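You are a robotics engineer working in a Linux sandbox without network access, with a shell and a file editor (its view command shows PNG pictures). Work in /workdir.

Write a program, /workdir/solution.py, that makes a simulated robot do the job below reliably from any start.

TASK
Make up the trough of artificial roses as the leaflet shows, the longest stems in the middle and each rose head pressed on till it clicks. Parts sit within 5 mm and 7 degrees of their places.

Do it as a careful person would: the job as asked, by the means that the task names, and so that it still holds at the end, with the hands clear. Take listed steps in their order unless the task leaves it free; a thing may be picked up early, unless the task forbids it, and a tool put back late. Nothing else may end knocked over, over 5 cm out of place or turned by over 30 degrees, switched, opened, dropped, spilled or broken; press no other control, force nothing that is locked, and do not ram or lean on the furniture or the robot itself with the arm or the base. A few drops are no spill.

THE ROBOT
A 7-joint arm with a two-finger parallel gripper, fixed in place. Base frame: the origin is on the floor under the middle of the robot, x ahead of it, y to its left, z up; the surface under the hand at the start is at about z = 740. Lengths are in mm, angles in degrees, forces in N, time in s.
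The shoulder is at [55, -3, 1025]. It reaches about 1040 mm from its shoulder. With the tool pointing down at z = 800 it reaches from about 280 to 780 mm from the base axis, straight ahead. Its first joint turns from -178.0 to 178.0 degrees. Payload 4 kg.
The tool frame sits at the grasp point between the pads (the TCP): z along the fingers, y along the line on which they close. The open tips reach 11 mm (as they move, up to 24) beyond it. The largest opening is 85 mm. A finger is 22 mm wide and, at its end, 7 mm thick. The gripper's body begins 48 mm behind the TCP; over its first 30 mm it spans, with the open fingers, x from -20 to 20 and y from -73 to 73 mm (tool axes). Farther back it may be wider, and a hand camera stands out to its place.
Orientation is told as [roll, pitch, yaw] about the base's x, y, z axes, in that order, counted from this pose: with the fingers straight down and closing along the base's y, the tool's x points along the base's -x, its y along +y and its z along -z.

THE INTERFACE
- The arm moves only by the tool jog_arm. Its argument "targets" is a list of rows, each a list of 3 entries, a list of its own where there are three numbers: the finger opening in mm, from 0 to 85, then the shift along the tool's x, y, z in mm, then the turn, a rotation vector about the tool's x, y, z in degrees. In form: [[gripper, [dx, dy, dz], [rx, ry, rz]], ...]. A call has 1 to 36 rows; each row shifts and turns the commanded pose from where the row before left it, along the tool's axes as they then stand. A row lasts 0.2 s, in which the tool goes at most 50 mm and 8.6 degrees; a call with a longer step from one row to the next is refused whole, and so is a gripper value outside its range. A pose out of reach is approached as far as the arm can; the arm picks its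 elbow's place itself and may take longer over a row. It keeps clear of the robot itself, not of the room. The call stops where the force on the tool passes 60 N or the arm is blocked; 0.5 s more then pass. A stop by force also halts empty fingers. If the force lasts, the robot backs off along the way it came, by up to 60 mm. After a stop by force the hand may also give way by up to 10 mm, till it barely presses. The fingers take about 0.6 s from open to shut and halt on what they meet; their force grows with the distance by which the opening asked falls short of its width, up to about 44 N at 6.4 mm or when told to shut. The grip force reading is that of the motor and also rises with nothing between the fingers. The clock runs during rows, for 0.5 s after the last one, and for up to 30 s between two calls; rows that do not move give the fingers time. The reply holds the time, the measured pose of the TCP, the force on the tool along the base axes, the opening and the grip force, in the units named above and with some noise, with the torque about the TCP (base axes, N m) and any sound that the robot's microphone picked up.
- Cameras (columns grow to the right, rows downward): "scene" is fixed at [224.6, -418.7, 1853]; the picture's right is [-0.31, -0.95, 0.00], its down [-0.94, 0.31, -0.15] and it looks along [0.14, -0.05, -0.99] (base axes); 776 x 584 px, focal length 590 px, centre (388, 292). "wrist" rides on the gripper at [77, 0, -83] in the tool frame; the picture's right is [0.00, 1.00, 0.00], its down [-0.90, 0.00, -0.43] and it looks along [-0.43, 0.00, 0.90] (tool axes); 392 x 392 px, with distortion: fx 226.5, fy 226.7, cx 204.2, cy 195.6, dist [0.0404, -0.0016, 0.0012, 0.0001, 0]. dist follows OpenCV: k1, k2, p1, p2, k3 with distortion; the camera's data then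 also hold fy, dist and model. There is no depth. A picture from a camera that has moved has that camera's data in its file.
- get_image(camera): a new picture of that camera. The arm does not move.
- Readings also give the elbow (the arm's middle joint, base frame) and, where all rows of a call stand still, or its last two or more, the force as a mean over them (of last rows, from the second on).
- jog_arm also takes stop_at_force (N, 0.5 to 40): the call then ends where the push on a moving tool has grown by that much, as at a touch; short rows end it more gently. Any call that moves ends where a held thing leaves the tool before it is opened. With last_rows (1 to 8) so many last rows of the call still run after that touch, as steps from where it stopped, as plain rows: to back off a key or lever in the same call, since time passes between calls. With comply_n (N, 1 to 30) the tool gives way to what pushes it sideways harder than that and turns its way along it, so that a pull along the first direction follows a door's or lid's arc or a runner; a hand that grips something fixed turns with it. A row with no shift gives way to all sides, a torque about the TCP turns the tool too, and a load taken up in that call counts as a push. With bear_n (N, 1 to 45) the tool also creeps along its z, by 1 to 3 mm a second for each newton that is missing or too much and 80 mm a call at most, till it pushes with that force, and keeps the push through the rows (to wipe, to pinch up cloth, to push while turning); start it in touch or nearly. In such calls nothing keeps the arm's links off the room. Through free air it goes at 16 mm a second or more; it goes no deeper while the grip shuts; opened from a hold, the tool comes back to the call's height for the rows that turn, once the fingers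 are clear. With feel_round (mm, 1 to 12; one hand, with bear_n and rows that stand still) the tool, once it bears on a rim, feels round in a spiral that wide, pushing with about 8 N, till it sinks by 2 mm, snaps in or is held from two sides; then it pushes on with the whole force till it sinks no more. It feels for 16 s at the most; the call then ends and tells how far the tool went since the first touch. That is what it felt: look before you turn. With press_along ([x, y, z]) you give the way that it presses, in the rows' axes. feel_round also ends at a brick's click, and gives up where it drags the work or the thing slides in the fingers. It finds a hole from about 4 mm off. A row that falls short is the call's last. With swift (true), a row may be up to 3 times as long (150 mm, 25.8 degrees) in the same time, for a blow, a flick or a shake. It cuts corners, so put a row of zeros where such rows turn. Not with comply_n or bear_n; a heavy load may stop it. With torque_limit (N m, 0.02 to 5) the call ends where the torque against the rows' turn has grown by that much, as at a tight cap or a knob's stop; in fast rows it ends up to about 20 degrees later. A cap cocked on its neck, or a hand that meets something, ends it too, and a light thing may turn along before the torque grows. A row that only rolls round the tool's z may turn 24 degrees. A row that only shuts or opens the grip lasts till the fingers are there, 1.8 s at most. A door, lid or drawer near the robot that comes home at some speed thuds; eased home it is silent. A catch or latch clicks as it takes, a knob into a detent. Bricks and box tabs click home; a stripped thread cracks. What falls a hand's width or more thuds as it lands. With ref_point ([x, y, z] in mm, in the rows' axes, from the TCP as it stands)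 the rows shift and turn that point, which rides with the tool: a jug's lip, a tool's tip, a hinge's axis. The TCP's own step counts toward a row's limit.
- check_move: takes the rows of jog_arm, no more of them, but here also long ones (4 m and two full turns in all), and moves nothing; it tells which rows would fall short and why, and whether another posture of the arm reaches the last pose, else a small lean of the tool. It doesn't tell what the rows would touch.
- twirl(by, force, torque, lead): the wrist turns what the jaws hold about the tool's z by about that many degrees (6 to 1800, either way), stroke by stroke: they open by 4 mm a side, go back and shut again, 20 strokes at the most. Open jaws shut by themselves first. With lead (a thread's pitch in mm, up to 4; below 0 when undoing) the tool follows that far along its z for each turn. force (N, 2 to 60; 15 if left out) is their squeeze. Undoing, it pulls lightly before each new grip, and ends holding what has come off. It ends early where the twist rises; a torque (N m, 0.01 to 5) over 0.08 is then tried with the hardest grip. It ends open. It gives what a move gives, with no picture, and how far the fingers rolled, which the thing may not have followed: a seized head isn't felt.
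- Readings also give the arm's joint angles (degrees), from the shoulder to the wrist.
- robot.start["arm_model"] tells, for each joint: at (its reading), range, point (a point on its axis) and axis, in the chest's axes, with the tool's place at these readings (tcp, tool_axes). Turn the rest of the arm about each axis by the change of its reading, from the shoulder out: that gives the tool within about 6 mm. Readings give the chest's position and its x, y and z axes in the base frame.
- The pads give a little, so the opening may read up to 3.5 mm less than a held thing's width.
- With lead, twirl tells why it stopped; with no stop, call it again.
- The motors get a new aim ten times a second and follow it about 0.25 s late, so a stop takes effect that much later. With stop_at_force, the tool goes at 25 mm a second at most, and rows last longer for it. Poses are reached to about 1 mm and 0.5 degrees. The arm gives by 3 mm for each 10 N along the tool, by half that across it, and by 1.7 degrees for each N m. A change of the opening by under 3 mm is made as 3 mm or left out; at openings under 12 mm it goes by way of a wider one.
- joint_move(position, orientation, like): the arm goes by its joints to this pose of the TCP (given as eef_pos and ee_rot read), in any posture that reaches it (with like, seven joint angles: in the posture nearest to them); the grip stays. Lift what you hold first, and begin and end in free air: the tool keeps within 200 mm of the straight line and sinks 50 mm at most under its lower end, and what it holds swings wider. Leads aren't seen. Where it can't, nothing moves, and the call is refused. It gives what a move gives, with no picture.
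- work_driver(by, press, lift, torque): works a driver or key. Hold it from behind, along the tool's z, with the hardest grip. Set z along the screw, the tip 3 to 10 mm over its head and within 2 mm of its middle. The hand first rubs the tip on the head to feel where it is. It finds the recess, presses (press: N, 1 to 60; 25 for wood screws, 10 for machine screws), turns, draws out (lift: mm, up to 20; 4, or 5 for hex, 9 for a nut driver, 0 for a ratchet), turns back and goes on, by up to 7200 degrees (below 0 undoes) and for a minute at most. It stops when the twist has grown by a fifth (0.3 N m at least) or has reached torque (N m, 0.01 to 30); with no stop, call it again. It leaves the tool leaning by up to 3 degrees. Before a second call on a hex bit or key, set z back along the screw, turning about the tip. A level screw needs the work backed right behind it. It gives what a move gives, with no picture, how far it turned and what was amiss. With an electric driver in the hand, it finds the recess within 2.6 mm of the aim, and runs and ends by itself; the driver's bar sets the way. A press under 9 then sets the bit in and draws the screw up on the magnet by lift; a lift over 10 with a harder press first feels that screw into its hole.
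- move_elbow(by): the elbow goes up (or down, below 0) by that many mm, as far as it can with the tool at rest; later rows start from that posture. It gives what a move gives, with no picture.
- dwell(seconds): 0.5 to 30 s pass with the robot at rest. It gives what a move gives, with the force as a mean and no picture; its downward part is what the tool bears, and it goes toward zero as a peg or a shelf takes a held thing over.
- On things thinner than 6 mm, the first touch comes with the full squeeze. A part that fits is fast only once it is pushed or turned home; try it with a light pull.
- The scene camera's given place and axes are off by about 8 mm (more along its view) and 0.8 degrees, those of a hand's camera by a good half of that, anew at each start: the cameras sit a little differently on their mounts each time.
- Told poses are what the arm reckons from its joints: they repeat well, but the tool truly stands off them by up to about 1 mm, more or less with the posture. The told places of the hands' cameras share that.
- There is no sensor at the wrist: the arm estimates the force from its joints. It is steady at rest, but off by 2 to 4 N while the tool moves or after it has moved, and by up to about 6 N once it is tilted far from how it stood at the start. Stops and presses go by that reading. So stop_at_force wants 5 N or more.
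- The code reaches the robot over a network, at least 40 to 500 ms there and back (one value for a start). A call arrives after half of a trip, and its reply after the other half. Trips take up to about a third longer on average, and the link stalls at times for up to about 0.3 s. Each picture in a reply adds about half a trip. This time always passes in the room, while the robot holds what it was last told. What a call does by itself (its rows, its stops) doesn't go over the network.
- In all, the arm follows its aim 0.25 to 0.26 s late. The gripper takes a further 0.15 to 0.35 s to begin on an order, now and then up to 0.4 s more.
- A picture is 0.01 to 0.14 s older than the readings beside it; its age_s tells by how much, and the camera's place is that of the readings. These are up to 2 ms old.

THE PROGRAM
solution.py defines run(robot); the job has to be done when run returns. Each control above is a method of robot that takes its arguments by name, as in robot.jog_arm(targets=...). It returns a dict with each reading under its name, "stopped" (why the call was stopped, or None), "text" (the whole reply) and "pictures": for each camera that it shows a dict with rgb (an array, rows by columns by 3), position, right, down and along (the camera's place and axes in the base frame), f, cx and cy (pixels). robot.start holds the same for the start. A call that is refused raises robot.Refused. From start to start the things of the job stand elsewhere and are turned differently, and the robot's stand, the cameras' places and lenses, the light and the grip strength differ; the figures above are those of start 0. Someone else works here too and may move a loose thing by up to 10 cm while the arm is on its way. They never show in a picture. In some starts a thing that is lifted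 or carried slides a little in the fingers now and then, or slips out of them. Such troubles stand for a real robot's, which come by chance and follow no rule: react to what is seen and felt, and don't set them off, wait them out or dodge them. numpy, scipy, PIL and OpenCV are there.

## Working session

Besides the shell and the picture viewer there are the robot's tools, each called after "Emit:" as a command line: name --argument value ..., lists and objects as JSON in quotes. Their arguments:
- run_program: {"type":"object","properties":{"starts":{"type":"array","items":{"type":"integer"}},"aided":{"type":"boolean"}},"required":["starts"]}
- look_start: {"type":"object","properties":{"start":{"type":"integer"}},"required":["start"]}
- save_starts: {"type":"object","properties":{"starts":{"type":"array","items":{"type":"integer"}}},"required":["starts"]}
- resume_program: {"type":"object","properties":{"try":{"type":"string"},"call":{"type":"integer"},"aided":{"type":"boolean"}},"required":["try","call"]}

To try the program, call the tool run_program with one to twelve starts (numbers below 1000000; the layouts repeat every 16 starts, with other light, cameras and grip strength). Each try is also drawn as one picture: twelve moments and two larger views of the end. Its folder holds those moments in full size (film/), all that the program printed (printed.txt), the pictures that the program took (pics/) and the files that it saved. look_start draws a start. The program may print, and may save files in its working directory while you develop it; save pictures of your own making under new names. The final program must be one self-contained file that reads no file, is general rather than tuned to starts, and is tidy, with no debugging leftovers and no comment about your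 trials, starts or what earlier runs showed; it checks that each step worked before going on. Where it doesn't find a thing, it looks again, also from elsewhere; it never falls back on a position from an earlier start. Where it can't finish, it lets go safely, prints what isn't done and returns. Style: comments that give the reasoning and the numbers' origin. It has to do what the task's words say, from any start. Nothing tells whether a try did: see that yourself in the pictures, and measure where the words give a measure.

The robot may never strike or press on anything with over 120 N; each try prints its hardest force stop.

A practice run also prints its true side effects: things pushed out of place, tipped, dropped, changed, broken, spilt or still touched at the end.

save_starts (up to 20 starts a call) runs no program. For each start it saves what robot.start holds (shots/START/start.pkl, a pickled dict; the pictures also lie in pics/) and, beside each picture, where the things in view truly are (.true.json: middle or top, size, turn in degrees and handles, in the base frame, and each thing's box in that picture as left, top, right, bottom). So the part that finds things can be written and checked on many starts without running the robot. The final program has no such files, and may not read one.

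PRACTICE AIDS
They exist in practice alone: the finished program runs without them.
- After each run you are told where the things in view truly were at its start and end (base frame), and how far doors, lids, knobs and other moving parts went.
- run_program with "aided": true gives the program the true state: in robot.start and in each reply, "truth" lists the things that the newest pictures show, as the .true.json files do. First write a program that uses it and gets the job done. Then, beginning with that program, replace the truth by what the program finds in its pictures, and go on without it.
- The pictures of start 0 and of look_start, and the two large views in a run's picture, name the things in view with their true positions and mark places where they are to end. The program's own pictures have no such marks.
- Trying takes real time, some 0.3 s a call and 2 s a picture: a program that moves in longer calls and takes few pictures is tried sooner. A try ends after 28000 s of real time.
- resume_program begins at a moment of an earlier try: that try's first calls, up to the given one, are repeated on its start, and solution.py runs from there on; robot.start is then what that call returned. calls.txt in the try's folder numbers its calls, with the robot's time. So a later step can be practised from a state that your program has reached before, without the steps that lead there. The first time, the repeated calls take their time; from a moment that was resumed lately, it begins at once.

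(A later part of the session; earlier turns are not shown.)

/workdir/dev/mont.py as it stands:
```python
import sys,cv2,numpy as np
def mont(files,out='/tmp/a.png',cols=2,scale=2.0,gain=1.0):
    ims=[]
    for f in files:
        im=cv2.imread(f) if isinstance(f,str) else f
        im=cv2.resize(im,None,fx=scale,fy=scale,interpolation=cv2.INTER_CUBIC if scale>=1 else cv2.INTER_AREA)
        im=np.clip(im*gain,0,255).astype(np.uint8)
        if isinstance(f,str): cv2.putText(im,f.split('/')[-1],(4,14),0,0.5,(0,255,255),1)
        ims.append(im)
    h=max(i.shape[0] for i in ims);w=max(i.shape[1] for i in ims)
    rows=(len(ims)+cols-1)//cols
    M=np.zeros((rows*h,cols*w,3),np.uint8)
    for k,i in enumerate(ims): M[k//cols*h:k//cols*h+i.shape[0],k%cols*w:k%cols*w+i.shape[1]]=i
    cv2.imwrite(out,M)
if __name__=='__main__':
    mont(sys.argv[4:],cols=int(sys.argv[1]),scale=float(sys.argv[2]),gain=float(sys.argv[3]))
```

```bash
cd /workdir && cat dev/parts/50_things.py
```

```text
# ---------------------------------------------------------------------------------------------
# The kit's parts: their measures, and how they are found in pictures
# ---------------------------------------------------------------------------------------------
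def grip_at(point, spin, lean, beyond=0.0):
    """The tool's pose in a thing's frame, with the point between the fingers, beyond the TCP.

    The tool leans from the thing's z toward the side spin, and has the camera on that side.
    """
    side, cos, sin = heading(spin), np.cos(np.radians(lean)), np.sin(np.radians(lean))
    R = axes(-cos * UP - sin * side, cos * side - sin * UP)
    return Pose(point - beyond * R[:, 2], R)


def grips_across(thing, heights, leans, depths):
    """Grips and costs for a round thing that lies: from its upper side, with the tips that much beyond its axis."""
    upper = np.degrees(np.arctan2(*thing.pose.R[2, 1::-1]))
    return [(grip_at((0, 0, height), upper + roll, lean, finger_tip(thing.WIDTH) - depth),
             0.5 * abs(roll) + 4 * (max(depths) - depth))   # deeper is safer
            for height in heights for lean in leans for roll in (0, -14, 14, -28, 28) for depth in depths]


def either_way(thing, grips):
    """The grips with the camera at either side, and upright ones preferred."""
    return [(grip.nudged((0, 0, 0, 0, 0, flip)), cost + 0.3 * angle(thing.pose.R @ grip.z, -UP))
            for grip, cost in grips for flip in (0, 180)]


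class Trough:
    """Its pose is the middle of the rim, with x along it and y away from the robot."""

    LENGTH, WIDTH, HEIGHT, DEPTH = 324, 70, 46, 38
    BAYS = (-77.15, 77.15)                      # the bays' middles; each is 150.3 by 51.7
    GIVE = (20, 20, 10, 0.001, 0.001, 5)        # it stands level
    BLUR = 0.001
    name = "trough"

    def __init__(self, pose):
        self.pose, self.screens = pose, []

    def shapes(self):
        return [Box(self.pose.shifted(-self.HEIGHT / 2 * UP), (self.LENGTH, self.WIDTH, self.HEIGHT))]

    def under(self, points):
        """Whether it stands under any of the points."""
        return np.all(np.abs(self.pose.local(points)[..., :2]) < (self.LENGTH / 2, self.WIDTH / 2), axis=-1).any()

    def edges(self, view, reach):
        """The rim is lighter in red than what lies beside it, inside and out."""
        outer = edge_points(rectangle(-162, 162, -35, 35, 0), 6)
        bays = [edge_points(rectangle(x - 75.15, x + 75.15, -25.85, 25.85, 0), 6) * [[[1]], [[1]], [[-1]]] for x in self.BAYS]
        outline = np.concatenate([outer] + bays, axis=1)
        points = self.pose(outline[0])
        here, normal = view.normals(points, outline[1] @ self.pose.R.T, outline[2] @ self.pose.R.T)
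        # A wall that shows as a narrow strip would blur into the edge above it.
        wall = np.sum((view.project(points - self.DEPTH * UP) - here) * normal, axis=-1)
        keep = (wall < 0.3) | (wall > 5) | (reach > 4)
        # So would the two edges of the divider, 4 thick, into each other from far off.
        keep &= (np.abs(outline[0, :, 0]) > 3) | (view.scale(points) > 1)
        keep &= ~hidden(points, view.pose.p, view.screens + self.screens)
        return [Edges(view, self.pose, view.rgb[..., 0], outline[:, keep], reach, 0.02)]

    def landmarks(self, bay):
        return self.pose([(self.BAYS[bay] + x, y, 0) for x in (-80, 0, 80) for y in (-30, 30)])

    def way_in(self, bay, end):
        """Poses that take a block into a bay, which leaves it under 1 mm of play, and down to the pose end.

        Tilted, it dips its lowest corner in, well clear of the walls, and draws that into the bay's
        corner by the divider. The trough is loose and gives way, which takes up 2 mm of error.
        It then comes just off the walls, which would hold it by friction, and levels out.
        """
        out = np.sign(self.BAYS[bay])
        rest = self.pose.inverse() @ end
        corner = rest.p - Block.SIZE / 2 * (out, 1, 1)
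        # The corner's distances from the two walls, its height over the rim, and how much of the tilt is left.
        stages = [(3.5, 3.5, 6, 1), (3.5, 3.5, -4.5, 1), (-1.7, -1.4, -4.5, 1), (-0.8, -0.8, -4.5, 1),
                  (-0.8, -0.8, -5.5, 0), (-0.8, -0.8, corner[2], 0)]
        return [self.pose @ Pose((corner[0] + out * x, corner[1] + y, z)).nudged((0, 0, 0, 9 * tilt, -4.5 * out * tilt, 0))
                @ rest.shifted(-corner) for x, y, z, tilt in stages]

    def refine(self, views):
        return fit(self, views, (9, 6, 4, 3, 2), (4, 4, 0.3, 0.001, 0.001, 1.5))

    @classmethod
    def find(cls, view, rim):
        """The trough if the picture shows all of it, and the middle of what clay colour it shows."""
        count, labels, stats, _ = cv2.connectedComponentsWithStats(np.uint8(view.mask("clay")))
        # Moss and leaves may cover most of its top.
        likely, glimpse = view.mask("clay") + 0.6 * view.mask("green"), None
        for k in sorted(range(1, count), key=lambda k: -stats[k, cv2.CC_STAT_AREA])[:5]:
            points = view.on_level(np.argwhere(labels == k)[:, ::-1], rim - cls.HEIGHT / 4)
            middle, sides, _ = cv2.minAreaRect(np.float32(points[:, :2]))
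            if len(points) < 150 or norm(middle) > 1000 or min(sides) > 2 * cls.WIDTH:
                continue
            if abs(max(sides) - cls.LENGTH) < 40:
                cells = grid(*[np.arange(-200, 201, 4)] * 2, [0])[:, :, 0] + (*middle, rim - cls.HEIGHT / 4)
                score, cell, yaw = best_rectangle(view.at(likely, view.project(cells)), (82, 19), 3, range(0, 180, 2))
                x = heading(yaw) * np.sign(np.cross(heading(yaw), cells[cell])[2])
                # Its long wall always shows, and tells best where the ends are.
                along = np.percentile((points - cells[cell]) @ x, (0.5, 99.5)).mean()
                pose = Pose(level(cells[cell]) + along * x + rim * UP, axes(UP, x))
                if score > 0.4 and view.shows(view.project(pose(rectangle(-170, 170, -35, 35, 0)))).all():
                    return cls(pose), None
            if glimpse is None:
                glimpse = np.array([*middle, rim])
        return None, glimpse


def find_board(views, ground):
    """The kit's board, 660 by 340 by 9: a dark rectangle on the light table, near the pose ground."""
    cells = ground(grid(np.arange(-600, 600, 4), np.arange(-400, 400, 4), [9]))[:, :, 0]
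    looks = [view.at(np.where(view.unmasked() & ~grown(view.mask("any"), 1), view.rgb[..., 1], np.nan),
                     view.project(cells), np.nan) for view in views]
    light = np.ma.median(np.ma.masked_invalid(looks), axis=0).filled(0.55)
    _, cell, yaw = best_rectangle(np.clip(0.55 - light, -0.15, 0.15), (165, 85), 3, np.arange(-30, 31, 1.0))
    return Box(Pose(cells[cell] - 4.5 * UP, ground.R @ turn(UP, yaw)), (660, 340, 9))


def find_racks(views, board):
    """The two wooden bars on the board, 28 by 200 by 28, in which the stems come."""
    cells = board.pose(grid(np.arange(-340, 340, 2), np.arange(-180, 180, 2), [4.5 + 28]))[:, :, 0]
    verdicts = Witnesses(views, "wood").verdicts(cells)
    wood, racks = np.where((verdicts < 0).any(axis=0), -1, (verdicts > 0).mean(axis=0)), []
    for _ in range(2):
        _, cell, _ = best_rectangle(wood, (15, 101), 5, [0])
        racks.append(Box(Pose(cells[cell] - 14 * UP, board.pose.R), (30, 202, 28)))
        wood[racks[-1].distance(cells) < 12] = -1
    return racks


class Block:
    """A moss block. Its pose is its middle, with x along it and z out of the face with the holes."""

    SIZE = np.array([149.0, 50.0, 50.0])
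    HOLES, HOLE_DEPTH = (-51.0, 0.0, 51.0), 34
    GIVE = (20, 20, 20, 5, 5, 10)
    BLUR = 0.15
    PIVOTS = (0, -7, 7, -14, 14, -21, 21)       # how it may have turned between the pads
    WIDTH, OPENINGS = 50, (72, 60)              # between the pads, and on the way there
    LOOK = (250, (20, 35))                      # the distance and tilts from which it shows best
    name = "moss block"

    def __init__(self, pose):
        self.pose, self.screens = pose, []

    def shapes(self):
        return [Box(self.pose, self.SIZE)]

    def balls(self):
        """Balls that cover it, in its own frame."""
        places = grid(np.linspace(-68.5, 68.5, 10), (-19, 0, 19), (-19, 0, 19)).reshape(-1, 3)
        return np.c_[places, np.full(len(places), 6)]

    def edges(self, view, reach):
        """From far off, its outline in the colour mask; from close by, its faces' rims."""
        eye, half, rows = self.pose.local(view.pose.p), self.SIZE / 2, []
        faces = np.vstack([np.eye(3), -np.eye(3)])
        upper, fine = faces[np.argmax(faces @ self.pose.R[2])], reach <= 3
        for near, far in itertools.product(faces, faces):
            along = np.cross(near, far)
            if not along.any() or (eye - half * near) @ near <= 0:
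                continue
            # Between two faces in view only the rim of the lit upper one shows well.
            if (eye - half * far) @ far > 0 and not (fine and np.array_equal(near, upper)):
                continue
            end = half @ np.abs(along) - 3
            points = half * (near + far) + np.linspace(-end, end, int(end / 2.5))[:, None] * along
            # A face that shows as a narrow strip would blur its two edges together.
            here, normal = view.normals(self.pose(points), self.pose.R @ along, self.pose.R @ far)
            side, face = (np.sum((view.project(self.pose(points - 2 * half * way)) - here) * normal, axis=-1)
                          for way in (near, far))
            crisp = ((side < 0.3) | (side > 5) | (view.scale(self.pose(points)) > 2)) & (face < -5)
            rows += [[point, along, far] for point in points[crisp | (not fine)]]
        outline = np.moveaxis(np.reshape(rows, (-1, 3, 3)), 1, 0)
        outline = outline[:, ~hidden(self.pose(outline[0]), view.pose.p, view.screens + self.screens)]
        # Until the edges are close, the clay's own, stronger ones are cut out of the greenness.
        image = view.greenness.clip(0 if reach > 2 else -1) if fine else np.float32(view.mask("moss"))
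        return [Edges(view, self.pose, image, outline, reach, 0.006)]

    def landmarks(self):
        return self.pose([(x, 0, 25) for x in self.HOLES])

    def corners(self):
        return self.pose(rectangle(-74, 74, -25, 25, 25))

    tips = corners                              # what has to show well while it is held

    def refine(self, views, reaches=(8, 6, 4, 3, 3, 2)):
        """Fits it to the pictures: level, unless a slant suits them clearly better."""
        agreed, slanted = fit(self, views, reaches, self.GIVE), self.pose
        upper = max([*slanted.R.T, *-slanted.R.T], key=lambda axis: axis[2])
        self.pose = Pose(slanted.p, turn(np.cross(upper, UP), angle(upper, UP)) @ slanted.R)
        flat = fit(self, views, (4, 3, 3, 2), (20, 20, 20, 0.001, 0.001, 10), Pose(slanted.p))
        if flat < agreed - 0.12:
            self.pose = slanted
        return max(flat, agreed)

    def grips(self):
        """Grips and their costs. The tips reach 17 down its sides; in a bay it stands 12 proud."""
        return [(grip_at((x, 0, 29), spin, lean), 0.5 * abs(x) + 1.5 * abs(lean))
                for x in (0, -15, 15, -30, 30, -50, 50) for spin in (0, 180) for lean in (0, -10, 10, -20, 20, -30)]

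    def holds(self):
        """Grips that do for shifting it: aslant for more reach, or so shallow that they pass over the rim."""
        shallow = [(grip_at((x, 0, 25), spin, 0, finger_tip(self.WIDTH) - depth), 0.5 * abs(x) + 200 / depth)
                   for x in (0, -30, 30, -60, 60) for spin in (0, 180) for depth in (8, 3)]
        return shallow + [(grip.nudged((0, 0, 0, slant, 0, 0)), cost + 3 * abs(slant))
                          for grip, cost in self.grips() for slant in (0, -5, 5, -10, 10, -15, 15)]

    def lying(self):
        """Its axes when it lies by itself on a level top."""
        return axes(UP, self.pose.x)

    def face_holes(self, views):
        """Turns its frame about x so that z leaves the face that shows the three dark holes."""
        ring = np.array([11 * heading(a) for a in range(0, 360, 45)])
        mouths = np.array([(x, 0, 25) for x in self.HOLES])
        scores = []
        for quarter in range(4):
            pose, dark = self.pose.nudged((0, 0, 0, 90 * quarter, 0, 0)), []
            for view in views:
                if angle(view.pose.p - pose(mouths[1]), pose.z) < 62:
                    inside, beside = view.project(pose(mouths)), view.project(pose(mouths[:, None] + ring))
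                    ratio = view.sample(view.rgb[..., 1], inside) / np.median(view.sample(view.rgb[..., 1], beside), axis=1)
                    dark += list(1 - ratio[view.shows(inside)])
            # A face that no picture shows has them if no other does, most likely the lowest.
            scores.append(np.median(dark) if len(dark) > 1 else 0.12 - 0.02 * pose.z[2])
        self.pose = self.pose.nudged((0, 0, 0, 90 * np.argmax(scores), 0, 0))

    @classmethod
    def find(cls, views, ground, height, known):
        """The blocks near the pose ground, with their middles at about that height, outside the known shapes."""
        cells = ground(grid(np.arange(-640, 640, 4), np.arange(-400, 500, 4), [height + 15]))[:, :, 0]
        moss, blocks = Witnesses(views, "moss").presence(cells) > 0, []
        for _ in range(4):
            for shape in known + [block.shapes()[0] for block in blocks]:
                moss &= shape.distance(cells) > 5
            score, cell, yaw = best_rectangle(moss, cls.SIZE[:2] / 4, 3, range(0, 180, 5))
            if score < 0.35:
                break
            block = cls(Pose(cells[cell] - 15 * UP, ground.R @ turn(UP, yaw)))
            block.screens = known
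            moss &= block.shapes()[0].distance(cells) > 8
            fit(block, views, (12, 10, 8, 6, 4, 3), cls.GIVE)
            block.face_holes(views)
            if block.refine(views, (3, 3, 2)) > 0.4 and all(norm(block.pose.p - other.pose.p) > 40 for other in blocks):
                blocks.append(block)
        return blocks


class Stem:
    """Its pose is its foot, with z along it and x toward one of the three leaves."""

    NAMES = {125: "short stem", 155: "medium stem", 185: "long stem"}
    RADIUS, PIN = 3.5, 10                       # the pin on top is 10 long and 4.4 thick
    WIDTH, OPENINGS = 7, (34, 22)
    BLUR, PIVOTS = 1, (0,)
    LOOK = (270, (35, 48, 60))

    def __init__(self, pose, length):
        self.pose, self.length, self.screens = pose, length, []
        self.name = self.NAMES[length]

    @property
    def top(self):
        return self.pose((0, 0, self.length))

    @staticmethod
    def rib(radius, spin):
        """A point on a leaf's middle rib: they leave the shaft 52 above the foot and end 23 out."""
        return radius * heading(spin) + (50 + 1.52 * radius) * UP

    def shapes(self):
        leaves = [Rod(self.pose(self.rib(8, a)), self.pose(self.rib(19, a)), 7) for a in (0, 120, 240)]
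        return [Rod(self.pose((0, 0, self.RADIUS)), self.top - 2 * self.pose.z, self.RADIUS)] + leaves

    def balls(self):
        shaft = [(0, 0, z, self.RADIUS) for z in np.arange(self.RADIUS, self.length - 2, 7)]
        return np.array(shaft + [(*self.rib(r, a), 7) for r in (8, 13, 18) for a in (0, 120, 240)])

    def edges(self, view, reach):
        """Both sides of the bare shaft, and its two ends, where no other green lies behind them."""
        sight = unit(self.pose.local(view.pose.p) - self.length / 2 * UP)
        side = unit(np.cross(sight, UP))
        ahead = np.cross(side, sight)
        heights = np.r_[np.arange(5, 49, 4), np.arange(90, self.length - self.PIN - 1, 4)]
        rows = [[z * UP + s * self.RADIUS * side, UP, s * side] for z in heights for s in (-1, 1)]
        rows += [[2.7 * (UP - ahead), side, -ahead], [(self.length - 2.4) * UP + 2 * ahead, side, ahead]] * 3
        outline = np.moveaxis(np.array(rows), 1, 0)
        points = self.pose(outline[0])
        here, normal = view.normals(points, outline[1] @ self.pose.R.T, outline[2] @ self.pose.R.T)
        bare = ~view.at(view.mask("green"), here + (reach + 2) * normal, True)
        bare &= ~hidden(points, view.pose.p, view.screens + self.screens + self.shapes()[1:])
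        return [Edges(view, self.pose, view.greenness, outline[:, bare], reach, 0.006)]

    @classmethod
    def along(cls, witnesses, line, hole_floor):
        """The stem that best explains the pictures along the z of the pose line, and its score in mm.

        The shaft counts by its length where it is seen, and against where it is not. The leaves
        tell which end is the foot. An upright stem has its foot hidden, at hole_floor(place).
        """
        heights, spins = np.arange(-240, 241, 2.0), np.arange(0, 120, 8)
        blade = np.array([cls.rib(r, 0) + w * half * EY for r, half in ((6, 6), (10, 9), (14, 9), (18, 6), (22, 1))
                          for w in (-1, 0, 1)])
        blades = np.array([np.vstack([blade @ turn(UP, spin + a).T for a in (0, 120, 240)]) for spin in spins])
        places = line(heights[:, None] * UP)
        shaft = np.r_[0, np.cumsum(2 * witnesses.presence(places) - 0.2)]
        guesses = []
        for way, length in itertools.product((1, -1), cls.NAMES):
            scores = way * (shaft[np.clip(np.arange(len(heights)) + way * (length // 2), 0, len(heights))] - shaft[:-1])
            if abs(line.z[2]) > 0.9:
                scores -= 500 * ((way * line.z[2] < 0) | (np.abs(places[:, 2] - hole_floor(line.p)) > 2))
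            guesses += [(scores[k], line.nudged((0, 0, heights[k], 90 - 90 * way, 0, 0)), length)
                        for k in np.argsort(-scores)[:12]]
        best = (None, -np.inf)
        for score, pose, length in guesses:
            if score > max(guess[0] for guess in guesses) - 40:
                leaves = 80 * witnesses.support(pose(blades)).mean(axis=1) - 40
                if score + leaves.max() > best[1]:
                    best = (cls(pose @ Pose(R=turn(UP, spins[leaves.argmax()])), length), score + leaves.max())
        if abs(line.z[2]) > 0.9:
            best[0].pose.p[2] = hole_floor(line.p)
        return best

    def landmarks(self):
        return self.pose([(0, 0, z) for z in (40, 100, self.length - 5)])

    def tips(self):
        return self.pose([(x, y, 0) for x, y in ((-6, 0), (6, 0), (0, -6), (0, 6))])

    def grips(self):
        """Grips on the bare shaft over the leaves, and their costs."""
        if self.pose.z[2] > 0.9:
            # A slight lean lets the camera see the foot past the leaves.
            return [(grip_at((0, 0, self.length - 14), spin, lean), abs(lean - 15))
                    for spin in range(0, 360, 15) for lean in (0, 15, 30)]
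        # A lying stem is met halfway: the tool leans as much now as it will when the stem stands.
        grips = [(grip, cost + 0.6 * abs(angle(grip.z, -UP) - 45))
                 for grip, cost in grips_across(self, np.arange(self.length - 14, 95, -10), (32, 45, 58, 70), (13, 9, 5))]
        # The foot has to show in the picture, which reaches 41 degrees from its middle.
        return [(grip, cost) for grip, cost in grips if angle(-(grip @ NOMINAL_MOUNT).p, (grip @ NOMINAL_MOUNT).z) < 36]

    def holds(self):
        """Grips that do for shifting it: under the leaves too."""
        heights = np.r_[24, 37, np.arange(self.length - 14, 95, -20)]
        return either_way(self, grips_across(self, heights, (55, 72, 90, 108, 125), (13, 9, 5)))

    def lying(self):
        """Its axes when it lies on two leaves and an end: the foot, or for a long stem the heavier top."""
        upper = max((heading(a) for a in (0, 120, 240)), key=lambda leaf: self.pose.R[2] @ leaf)
        z = unit(level(self.pose.z)) + (-0.11 if self.length > 160 else 0.15) * UP
        return axes(z, UP) @ axes(UP, upper).T

    def refine(self, views, reaches=(6, 4, 3, 2, 2)):
        """Fits it to the pictures; an upright one keeps its height, which its hole gives."""
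        return fit(self, views, reaches, (8, 8, 0.3 if self.pose.z[2] > 0.9 else 8, 6, 6, 0.001))

    @staticmethod
    def traces(witnesses, table, solids):
        """Points outside the solids at which the pictures agree on a stem's green."""
        points = []
        for view in witnesses.views:
            rays = view.rays(np.argwhere(view.mask("stem"))[::2, ::-1])
            tried = (view.pose.p + rays[:, None] * np.arange(90, 750, 2.5)[:, None]).reshape(-1, 3)
            tried = tried[(tried[:, 2] > table - 5) & (tried[:, 2] < table + 240)]
            points.append(tried[witnesses.presence(tried) > 0])
        points = 2.0 * np.unique(np.rint(np.vstack(points) / 2), axis=0)
        return points[distance(solids, points) > 5]

    @classmethod
    def find(cls, views, table, hole_floor, solids, known, rng):
        """The stems other than the known ones, and green points left over; solids are the other things."""
        witnesses = Witnesses(views, "stem", table + 55)
        points = cls.traces(witnesses, table, solids)
        stems, misses = list(known), 0
        while misses < 8:
            for stem in stems:
                witnesses.explain(stem.pose(stem.balls()[:, :3]), 1.3 * stem.balls()[:, 3])
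            points = points[witnesses.presence(points, 3) > 0]
            if len(points) < 20:
                break
            line = first = longest_line(points, rng)
            for reaches in ((5, 4, 3), (4, 3), (3, 2)):
                stem, score = cls.along(witnesses, line, hole_floor)
                stem.screens = solids + shapes_of(stems) + [Slab(stem.pose.p[2] + 24)] * int(stem.pose.z[2] > 0.9)
                agreed = stem.refine(views, reaches)
                line = stem.pose.nudged((0, 0, stem.length / 2, 0, 0, 0))
            if score > 0.4 * stem.length and agreed > 0.66:
                stems.append(stem)
            else:
                misses += 1
                points = points[Rod(first((0, 0, -90)), first((0, 0, 90)), 3).distance(points) > 0]
        return stems[len(known):], points


def longest_line(points, rng):
    """A pose whose z runs through the points for as long as can be, with its origin amid them."""
    best = (0, Pose(points[0]))
    sample = points[rng.permutation(len(points))[:2500]]
    for a in sample[rng.integers(len(sample), size=60)]:
        near = sample[norm(sample - a) < 190] - a
        ends = near[norm(near) > 45]
        if len(ends) == 0:
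            continue
        ways = unit(ends[rng.integers(len(ends), size=40)])
        along = ways @ near.T
        on_line = np.sum(near ** 2, axis=1) - along ** 2 < 3 ** 2
        filled = np.zeros((len(ways), 80), bool)
        filled[np.nonzero(on_line)[0], np.int32(along[on_line] / 5 + 40)] = True
        # The best unbroken stretch: a gap takes twice its length off.
        total = np.cumsum(np.where(filled, 1, -2), axis=1)
        stretch = (total - np.minimum.accumulate(total, axis=1)).max(axis=1)
        k = stretch.argmax()
        if stretch[k] > best[0]:
            best = (stretch[k], Pose(a + np.median(along[k, on_line[k]]) * ways[k], axes(ways[k], UP)))
    line, reach = best[1], 2.5 * best[0] + 20
    # That line may cut through leaves at a slant: draw it to the middles of slices, the slimmest above all.
    for radius in (12, 12, 10, 10, 8, 8):
        local = line.local(points)
        local = local[(norm(local[:, :2]) < radius) & (np.abs(local[:, 2]) < reach)]
        slices = np.unique(np.rint(local[:, 2] / 6), return_inverse=True)[1]
        if slices.max(initial=0) > 5:
            slope, offset = np.polyfit(local[:, 2], local[:, :2], 1, w=1 / np.bincount(slices)[slices].clip(60))
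            line = line @ Pose((*offset, 0), axes((*slope, 1), EX))
    return line


class Head:
    """A rose head. Its pose is the mouth of its socket, with z toward the bloom."""

    HEIGHT, WIDTH, OPENINGS = 44, 44, (62, 54)
    BLUR, PIVOTS = 0.5, (0,)
    LOOK = (230, (56, 64))
    SOCKET = 11                                 # how much of a stem it takes in
    PEG = 16                                    # how high over the board it comes, on a peg 14 thick

    def __init__(self, pose, colour):
        self.pose, self.colour, self.screens = pose, colour, []
        self.name, self.on_peg = f"{colour} rose head", True

    def shapes(self):
        return [Drum(self.pose, 15, self.HEIGHT, self.WIDTH / 2 + 0.5), Drum(self.pose, 0, 15, 7)]

    def balls(self):
        bloom = [(*(14 * heading(a) + z * UP), 8.5) for a in range(0, 360, 30) for z in (24, 36)]
        return np.array(bloom + [(0, 0, 6, 6.5), (0, 0, 16, 9), (0, 0, 35, 9)])

    def edges(self, view, reach):
        """The outline of the green calyx and of the peg under it: both have less blue than the board."""
        sight = unit(self.pose.local(view.pose.p))
        side = unit(np.cross(sight, UP))
        # The bloom hides what lies above the line that grazes it, 21 out and 24 up.
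        highest = min(10, 22 - 21 * sight[2] / max(norm(level(sight)), 0.01))
        rows = [[z * UP + s * (7 if z < 0 else 6 + 0.06 * z) * side, UP, s * side]
                for z in np.arange(-14 if self.on_peg else 1, highest, 2) for s in (-1, 1) if z != 0]
        if not self.on_peg:
            rim = [turn(UP, a) @ unit(level(sight)) * np.sign(sight[2]) for a in range(-45, 46, 15)]
            rows += [[5.3 * out + 0.8 * UP, np.cross(UP, out), out - UP] for out in rim]
        outline = np.moveaxis(np.reshape(rows, (-1, 3, 3)), 1, 0)
        points = self.pose(outline[0])
        here, normal = view.normals(points, outline[1] @ self.pose.R.T, outline[2] @ self.pose.R.T)
        bare = ~view.at(view.mask("any" if self.on_peg else "green"), here + (reach + 3) * normal, True)
        bare &= ~hidden(points, view.pose.p, view.screens + self.screens)
        image = view.rgb[..., 1] - view.rgb[..., 2] if self.on_peg else view.greenness.clip(0)
        return [Edges(view, self.pose, image, outline[:, bare], reach, 0.006)]

    def landmarks(self):
        return self.pose([(0, 0, z) for z in (-12, -4, 4)])

    def tips(self):
        return self.pose([(x, y, 0) for x, y in ((-9, 0), (9, 0), (0, -9), (0, 9))])

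    def refine(self, views):
        return fit(self, views, (8, 6, 4, 3, 2), (8, 8, 0.001, 0.001, 0.001, 0.001))

    def grips(self):
        """Grips and their costs. The lean lets the camera see the calyx under the bloom."""
        if self.pose.z[2] > 0.9:
            return [(grip_at((0, 0, 32), spin, lean, 5), abs(lean - 25)) for spin in range(0, 360, 15) for lean in (18, 25)]
        return [(grip, cost + 0.5 * angle(grip.z, -UP)) for grip, cost in grips_across(self, [32], (25, 35, 45, 55), (16, 12, 8))]

    def holds(self):
        """Grips that do for shifting it."""
        if self.pose.z[2] > 0.9:
            return [(grip_at((0, 0, 32), spin, lean, 5), lean / 3) for spin in range(0, 360, 15) for lean in (0, 20, 40)]
        return either_way(self, grips_across(self, [33], range(40, 141, 20), (16, 10, 5)))

    def lying(self):
        """Its axes at rest on a level top, where it stands or lies just as it is put down."""
        return self.pose.R

    @staticmethod
    def colour_of(colours):
        return next((name for name in ("pink", "yellow") if np.mean(colours == name) > 0.3), "white")

    @classmethod
    def find(cls, points, colours, board_top):
        """Heads among relief points that nothing else explains: lumps of their size that stand alone."""
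        heads, left = [], np.ones(len(points), bool)
        cells = np.unique(np.rint(points / 4), axis=0, return_index=True)[1]
        while left[cells].any():
            spots = points[cells[left[cells]]]
            crowd = cKDTree(spots).query_ball_point(spots, 26, return_length=True)
            if crowd.max() < 45:
                break
            middle = spots[crowd.argmax()]
            for _ in range(4):
                lump = spots[norm(spots - middle) < 34]
                middle = np.r_[cv2.minEnclosingCircle(np.float32(lump[:, :2]))[0], np.median(lump[:, 2])]
            apart = norm(level(points - middle))
            inside = (apart < 20) & (np.abs(points[:, 2] - middle[2]) < 25)
            left &= (apart > 34) & (norm(points - spots[crowd.argmax()]) > 5)
            if inside.sum() > 20 and np.count_nonzero(np.abs(apart[cells] - 40) < 6) < 0.25 * len(lump):
                heads.append(cls(Pose((*middle[:2], board_top + cls.PEG)), cls.colour_of(colours[inside])))
        return heads
```

```bash
cd /workdir && cat dev/debug.py && cat dev/lib.py && cat dev/tr2.py && cat dev/lean.py
```

```text
# ---- development hooks
import pickle, time, traceback, os
LOG = []; NOTES = []; _snap = Eye.snap; _run = run; TRUTH = {}; CALLS = [0]; TRACK = []
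def note(*a):
    NOTES.append(f"[{CALLS[0]}|p{len(LOG) - 1}] " + " ".join(str(x) for x in a))
class Counted:
    def __init__(self, robot):
        self.robot, self.start, self.Refused = robot, robot.start, robot.Refused
    def __getattr__(self, name):
        def call(**kw):
            reply = getattr(self.robot, name)(**kw); CALLS[0] += 1
            TRACK.append((CALLS[0], name, reply.get('truth'), {k: reply.get(k) for k in ('clock', 'eef_pos', 'ee_rot', 'opening', 'force', 'grip_force', 'wrist_torque', 'joint angles')}))
            if name == 'get_image': TRUTH['pic'] = reply
            elif reply['stopped'] or 'heard' in reply['text'] or name not in ('jog_arm', 'move_elbow'):
                note(name, reply['stopped'], np.round(reply['force']), reply['eef_pos'], reply['opening'], [l for l in reply['text'].splitlines() if l.startswith('heard')])
            return reply
        return call
def snap(self):
    view = _snap(self); reply = TRUTH['pic']
    LOG.append(dict(pic=reply["pictures"]["wrist"], reply={k: v for k, v in self.arm.reply.items() if k != 'pictures'},
                    truth=reply.get('truth'), fix=(self.fix.p, self.fix.R), grey=self.grey))
    view.n = len(LOG) - 1
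    return view
Eye.snap = snap
def centre_of(th):
    return th.pose((0, 0, th.length / 2 if isinstance(th, Stem) else 22 if isinstance(th, Head) else -23 if isinstance(th, Trough) else 0))
def versus(th, truth=None):
    T = [t for t in truth or TRUTH.get('pic', {}).get('truth') or [] if th.name.split()[-1] in t['name']]
    if not T: return f"{th.name} {centre_of(th).round(1)} t{angle(th.pose.z, UP):.1f}"
    t = min(T, key=lambda t: norm(centre_of(th) - t['centre']))
    return f"{th.name}{'' if th.name in t['name'] else '!!' + t['name']} err{(centre_of(th) - t['centre']).round(1)} t{angle(th.pose.z, UP):.1f}/{t['tilt']}"
def state(things):
    return [(type(t).__name__, t.pose.p, t.pose.R, getattr(t, 'length', getattr(t, 'colour', None))) for t in things]
FITS = []
_measure = Scene.measure
def measure(self, thing, views, *a, **k):
    before = thing.pose
    FITS.append(dict(views=[v.n for v in views], before=state([thing]), scene=state([self.trough] + self.loose + self.placed)))
    try:
        q = _measure(self, thing, views, *a, **k)
    except Setback:
        note('measure FAILED', len(FITS) - 1, [v.n for v in views], versus(thing)); raise
    FITS[-1]['after'] = state([thing])
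    note('measure', len(FITS) - 1, [v.n for v in views], versus(thing), f'q{q:.2f} moved {norm(thing.pose.p - before.p):.1f}')
    return q
Scene.measure = measure
_survey = Scene.survey
def survey(self):
    try:
        _survey(self)
    finally:
        surveyed(self)
def surveyed(self):
    if not self.clutter: return
    truth = {(t['name'], *t['centre']): t for l in LOG[-25:] for t in l['truth'] or []}
    note('survey table', round(self.table, 1), 'missing', self.missing(''), *['\n    ' + versus(t, list(truth.values())) for t in [self.trough] + self.loose])
    FITS.append(dict(survey=state([self.trough] + self.loose + self.placed), clutter=self.clutter[0].points, fixed=[(b.pose.p, b.pose.R, b.half) for b in self.fixed[1:]]))
Scene.survey = survey
_gauge = Hand.gauge
def gauge(self, view, *a):
    before = self.in_hand
    FITS.append(dict(views=[view.n], in_hand=(before.p, before.R), held=state([self.held]), scene=state([self.scene.trough] + self.scene.loose + self.scene.placed)))
    q = _gauge(self, view, *a)
    d = self.in_hand @ before.inverse()
    note('gauge', len(FITS) - 1, versus(self.held), f'q{q:.2f}', 'tip moved', (self.in_hand.p - before.p).round(1), Pose().turn_to(d).round(1))
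    return q
Hand.gauge = gauge
_lower = Hand.lower
def lower(self, end, *a, **k):
    left = _lower(self, end, *a, **k); note('lower left', round(left, 1), 'force', self.arm.force.round(1)); return left
Hand.lower = lower
_choose = Hand.choose_grip
def choose_grip(self, thing, grips, ends, pose=None):
    t = time.process_time(); r = _choose(self, thing, grips, ends, pose)
    if pose is None: note('grip', thing.name, np.round(r[0]), r[1] and (r[1].p.round(), round(angle(r[1].z, -UP))), r[2:], f'{time.process_time() - t:.1f}s')
    return r
Hand.choose_grip = choose_grip
def checkpoint(name):
    inner = getattr(Job, name)
    def step(self, place):
        sc = self.scene
        note('=====', name, place, 'clock', self.arm.reply['clock'])
        SAVES[CALLS[0]] = dict(step=(name, place), table=sc.table, trough=state([sc.trough]), loose=state(sc.loose), fix=(self.eye.fix.p, self.eye.fix.R), grey=self.eye.grey,
            placed=[{k: state([v])[0] for k, v in d.items()} for d in (sc.blocks, sc.stems, sc.heads)], clutter=sc.clutter[0].points, berth=sc.berth[0].points,
            fixed=[(b.pose.p, b.pose.R, b.half) for b in sc.fixed[1:]], opening=self.arm.opening)
        return inner(self, place)
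    step.__name__ = name
    setattr(Job, name, step)
_confirm = Scene._shows_part
def confirm(self, thing, views, *a, **k):
    t = copy.copy(thing); q = _confirm(self, thing, views); t.screens = self.shapes(thing)
    note('confirm', [v.n for v in views], versus(thing), q, 'q%.2f' % t.refine(views), 'off', (t.pose.p - thing.pose.p).round(1)); return q
Scene._shows_part = confirm
_bloom = Scene._shows_bloom
def bloom(self, head, views):
    q = _bloom(self, head, views); note('bloom', [v.n for v in views], versus(head), q); return q
Scene._shows_bloom = bloom
_print = print
def print(*a):
    note('PRINT', *a); _print(*a)
def thing_of(s):
    k, p, R, x = s; P = Pose(p, R)
    return Trough(P) if k == 'Trough' else Block(P) if k == 'Block' else Stem(P, x) if k == 'Stem' else Head(P, x)
def resumed(robot):
    name, call = open('/workdir/dev/resume.txt').read().split()
    old = pickle.load(open(f'/workdir/runs/{name}/log.pkl', 'rb')); S = old['saves'][int(call)]
    robot.start = {**old['start'], **robot.start, 'arm_model': old['start']['arm_model']}; CALLS[0] = int(call)
    job = Job(robot); sc = job.scene
    job.eye.fix, job.eye.grey = Pose(*S['fix']), S['grey']; job.arm.mount = NOMINAL_MOUNT @ job.eye.fix; job.arm.opening = S['opening']
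    sc.table, sc.trough, sc.loose, sc.known = S['table'], thing_of(S['trough'][0]), [thing_of(x) for x in S['loose']], True
    sc.blocks, sc.stems, sc.heads = [{k: thing_of(v) for k, v in d.items()} for d in S['placed']]
    sc.clutter, sc.berth = [Cloud(S['clutter'], 4)], [Cloud(S['berth'], 20)]
    sc.fixed = [Slab(sc.table)] + [Box(Pose(p, R), 2 * h) for p, R, h in S['fixed']]; sc.board = sc.fixed[1]
    if os.path.exists('/workdir/dev/trial.py'):
        exec(open('/workdir/dev/trial.py').read(), globals() | dict(job=job))
    else:
        job.work()
SAVES = {}
for _n in ('seat_block', 'plant_stem', 'press_head'): checkpoint(_n)
def run(robot):
    t = time.process_time(); w = time.time()
    try:
        robot = Counted(robot)
        resumed(robot) if robot.start['clock'] > 0 else _run(robot)
    except Exception:
        print('CRASH', traceback.format_exc()[-420:])
    pickle.dump(dict(log=LOG, start=robot.start, fits=FITS, saves=SAVES, track=TRACK), open('log.pkl', 'wb'))
    open('notes.txt', 'w').write('\n'.join(NOTES) + '\n')
    print('pics', len(LOG), 'calls', CALLS[0], 'cpu', round(time.process_time() - t), 'wall', round(time.time() - w), 'clock', LOG and LOG[-1]['reply']['clock'])
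import glob,pickle,sys,os
D=os.path.dirname(os.path.abspath(__file__))
for f in sorted(glob.glob(D+'/parts/*.py')): exec(compile(open(f).read(),f,'exec'),globals())
sys.path.insert(0,D)
from mont import mont
def load(s):
    d=pickle.load(open(f'{D}/../data/s{s}.pkl','rb'))
    grey=np.median([table_grey(L['pic']['rgb']) for L in d['log'][:7]],0)
    V=[View(L['pic'],grey,opening=L['reply']['opening']) for L in d['log']]
    for v,L in zip(V,d['log']):
        v.tool=Pose(L['reply']['eef_pos'],Rotation.from_euler('xyz',L['reply']['ee_rot'],degrees=True).as_matrix()@TOOL_AT_ZERO)
    return d,V,Pose(*d['K'])
def draw(v,pts=(),scale=2,col=(0,255,255),im=None,px=False):
    if im is None: im=cv2.resize(np.clip(v.raw[:,:,::-1]*1.3,0,255).astype(np.uint8),None,fx=scale,fy=scale,interpolation=cv2.INTER_CUBIC)
    if len(pts):
        for q in (pts if px else v.project(np.array(pts))).reshape(-1,2):
            if np.all(np.isfinite(q)) and np.all(np.abs(q)<2000): cv2.circle(im,tuple(np.int32(((q+0.5)*scale-0.5)*16)),12,col,-1,cv2.LINE_AA,4)
    return im
def loadrun(name):
    d=pickle.load(open(f'{D}/../runs/{name}/log.pkl','rb')); L=d['log'][-1]
    V=[View(l['pic'],L['grey'],Pose(*L['fix']),l['reply']['opening']) for l in d['log']]
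    for v,l in zip(V,d['log']):
        v.tool=v.told@NOMINAL_MOUNT.inverse(); v.reply=l['reply']; v.truth=l.get('truth')
        v.read=Pose(l['reply']['eef_pos'],Rotation.from_euler('xyz',l['reply']['ee_rot'],degrees=True).as_matrix()@TOOL_AT_ZERO)
    return d,V
def truths(d,word): return [t for t in d['start']['truth'] if word in t['name']]
def centre(th):
    if isinstance(th,Stem): return th.pose((0,0,th.length/2))
    if isinstance(th,Block): return th.pose.p
    return th.pose((0,0,22))
def compare(things,T):
    out=[]
    for th in things:
        t=min(T,key=lambda t:norm(centre(th)-t['centre']))
        out.append(f"{th.name[:4]}{'' if t['name']==th.name else '!!'+t['name']} d{norm(centre(th)-t['centre']):.1f} t{angle(th.pose.z,UP):.0f}/{t['tilt']:.0f} q{getattr(th,'q',0):.2f} s{np.round(getattr(th,'s',0),2 if isinstance(th,Block) else 0)}")
    return f'{len(things)}/{len(T)} '+' | '.join(out)
def thing_of(s):
    k,p,R,x=s; P=Pose(p,R)
    return Trough(P) if k=='Trough' else Block(P) if k=='Block' else Stem(P,x) if k=='Stem' else Head(P,x)
def topmap(K,sets,size=(700,500),scale=1):
    im=np.zeros((size[1]*2*scale//1,size[0]*2*scale//1,3),np.uint8)
    for pts,col in sets:
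        for q in K.local(pts): cv2.circle(im,(int((q[0]+size[0])*scale),int((size[1]-q[1])*scale)),1,col,-1)
    return im
def show_edges(v,th,reach=3,scale=2,im=None):
    im=draw(v,scale=scale,im=im)
    for e in th.edges(v,reach):
        if len(e.points): draw(v,th.pose(e.points),scale,(0,255,255),im); draw(v,e.pixels,scale,(255,0,255),im,px=True)
    return im
def loadjob(name,call=None):
    d,V=loadrun(name); S=d['saves'][call if call is not None else max(d['saves'])]
    class R: start=d['start']
    job=Job(R); sc=job.scene
    job.eye.fix,job.eye.grey=Pose(*S['fix']),S['grey']; job.arm.mount=NOMINAL_MOUNT@job.eye.fix
    sc.table,sc.trough,sc.loose,sc.known=S['table'],thing_of(S['trough'][0]),[thing_of(x) for x in S['loose']],True
    sc.blocks,sc.stems,sc.heads=[{k:thing_of(v) for k,v in q.items()} for q in S['placed']]
    sc.clutter,sc.berth=[Cloud(S['clutter'],4)],[Cloud(S['berth'],20)]
    sc.fixed=[Slab(sc.table)]+[Box(Pose(p,R),2*h) for p,R,h in S['fixed']]
    sc.board=sc.fixed[1]
    return d,V,job
import pickle,numpy as np,sys
d=pickle.load(open(f'/workdir/runs/{sys.argv[1]}/log.pkl','rb'))
a,b=int(sys.argv[2]),int(sys.argv[3]); last=[]
for c,n,tr,r in d['track']:
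    if c>b: break
    ch=[]
    for t in tr or []:
        t.setdefault('tilt',0); t.setdefault('yaw',0); k=min((k for k in last if k['name']==t['name']),key=lambda k:np.linalg.norm(np.subtract(k['centre'],t['centre'])),default=None)
        dv=np.subtract(t['centre'],k['centre']) if k else None
        if k is None or np.linalg.norm(dv)>45: last.append(t); continue
        if np.linalg.norm(dv)>1.1 or abs(t['tilt']-k['tilt'])>1 or abs(t['yaw']-k['yaw'])>2:
            ch.append(f"{t['name'][:3]+t['name'].split()[-1][0]}{np.int32(t['centre']).tolist()}d{np.int32(dv).tolist()}t{t['tilt']}".replace(' ','')); last.remove(k); last.append(t)
    if c>=a and r['clock'] is not None: print(c,n[:3],r['eef_pos'],np.round(r['ee_rot']).astype(int).tolist(),r['opening'],np.round(r['force']).astype(int).tolist(),*ch)
"""offsets of seated heads from the plumb line of their holes, over time (aided runs)"""
import pickle,numpy as np,sys
for f in sys.argv[1:]:
    d=pickle.load(open(f'/workdir/runs/{f}/log.pkl','rb')); blocks={}; hist={}; tr0=None
    for c,n,tr,r in d['track']:
        for t in tr or []:
            if 'trough' in t['name']: tr0=t
        if not tr0: continue
        a=np.radians(tr0['yaw']); U=np.array([np.cos(a),np.sin(a)]); W=np.array([-U[1],U[0]])
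        uv=lambda t:np.array([np.subtract(t['centre'],tr0['centre'])[:2]@U,np.subtract(t['centre'],tr0['centre'])[:2]@W])
        for t in tr or []:
            if 'moss' in t['name'] and abs(t['centre'][2]-782)<1.5: blocks[int(uv(t)[0]>0)]=uv(t)
        for t in tr or []:
            if 'head' in t['name'] and min(abs(t['centre'][2]-z) for z in (910,940,970))<0.6 and len(blocks)==2:
                H=[blocks[b]+(x,0) for b in (0,1) for x in (-51,0,51)]; k=int(np.argmin([np.linalg.norm(uv(t)-h) for h in H])); o=uv(t)-H[k]
                if np.linalg.norm(o)<12:
                    h=hist.setdefault(k,[]); held=r['grip_force'] is not None and r['grip_force']>15
                    if not h or np.linalg.norm(o-h[-1][1])>1.7 or held!=h[-1][2] and r['grip_force'] is not None: h.append((c,o,held))
    print(f[-2:],'final',[round(float(np.linalg.norm(h[-1][1])),1) for k,h in sorted(hist.items())],*[f"\n   {k}: "+' '.join(f"{c}{'H'*held}({o[0]:.0f},{o[1]:.0f})" for c,o,held in h[-5:]) for k,h in sorted(hist.items()) if np.linalg.norm(h[-1][1])>2.9])
```

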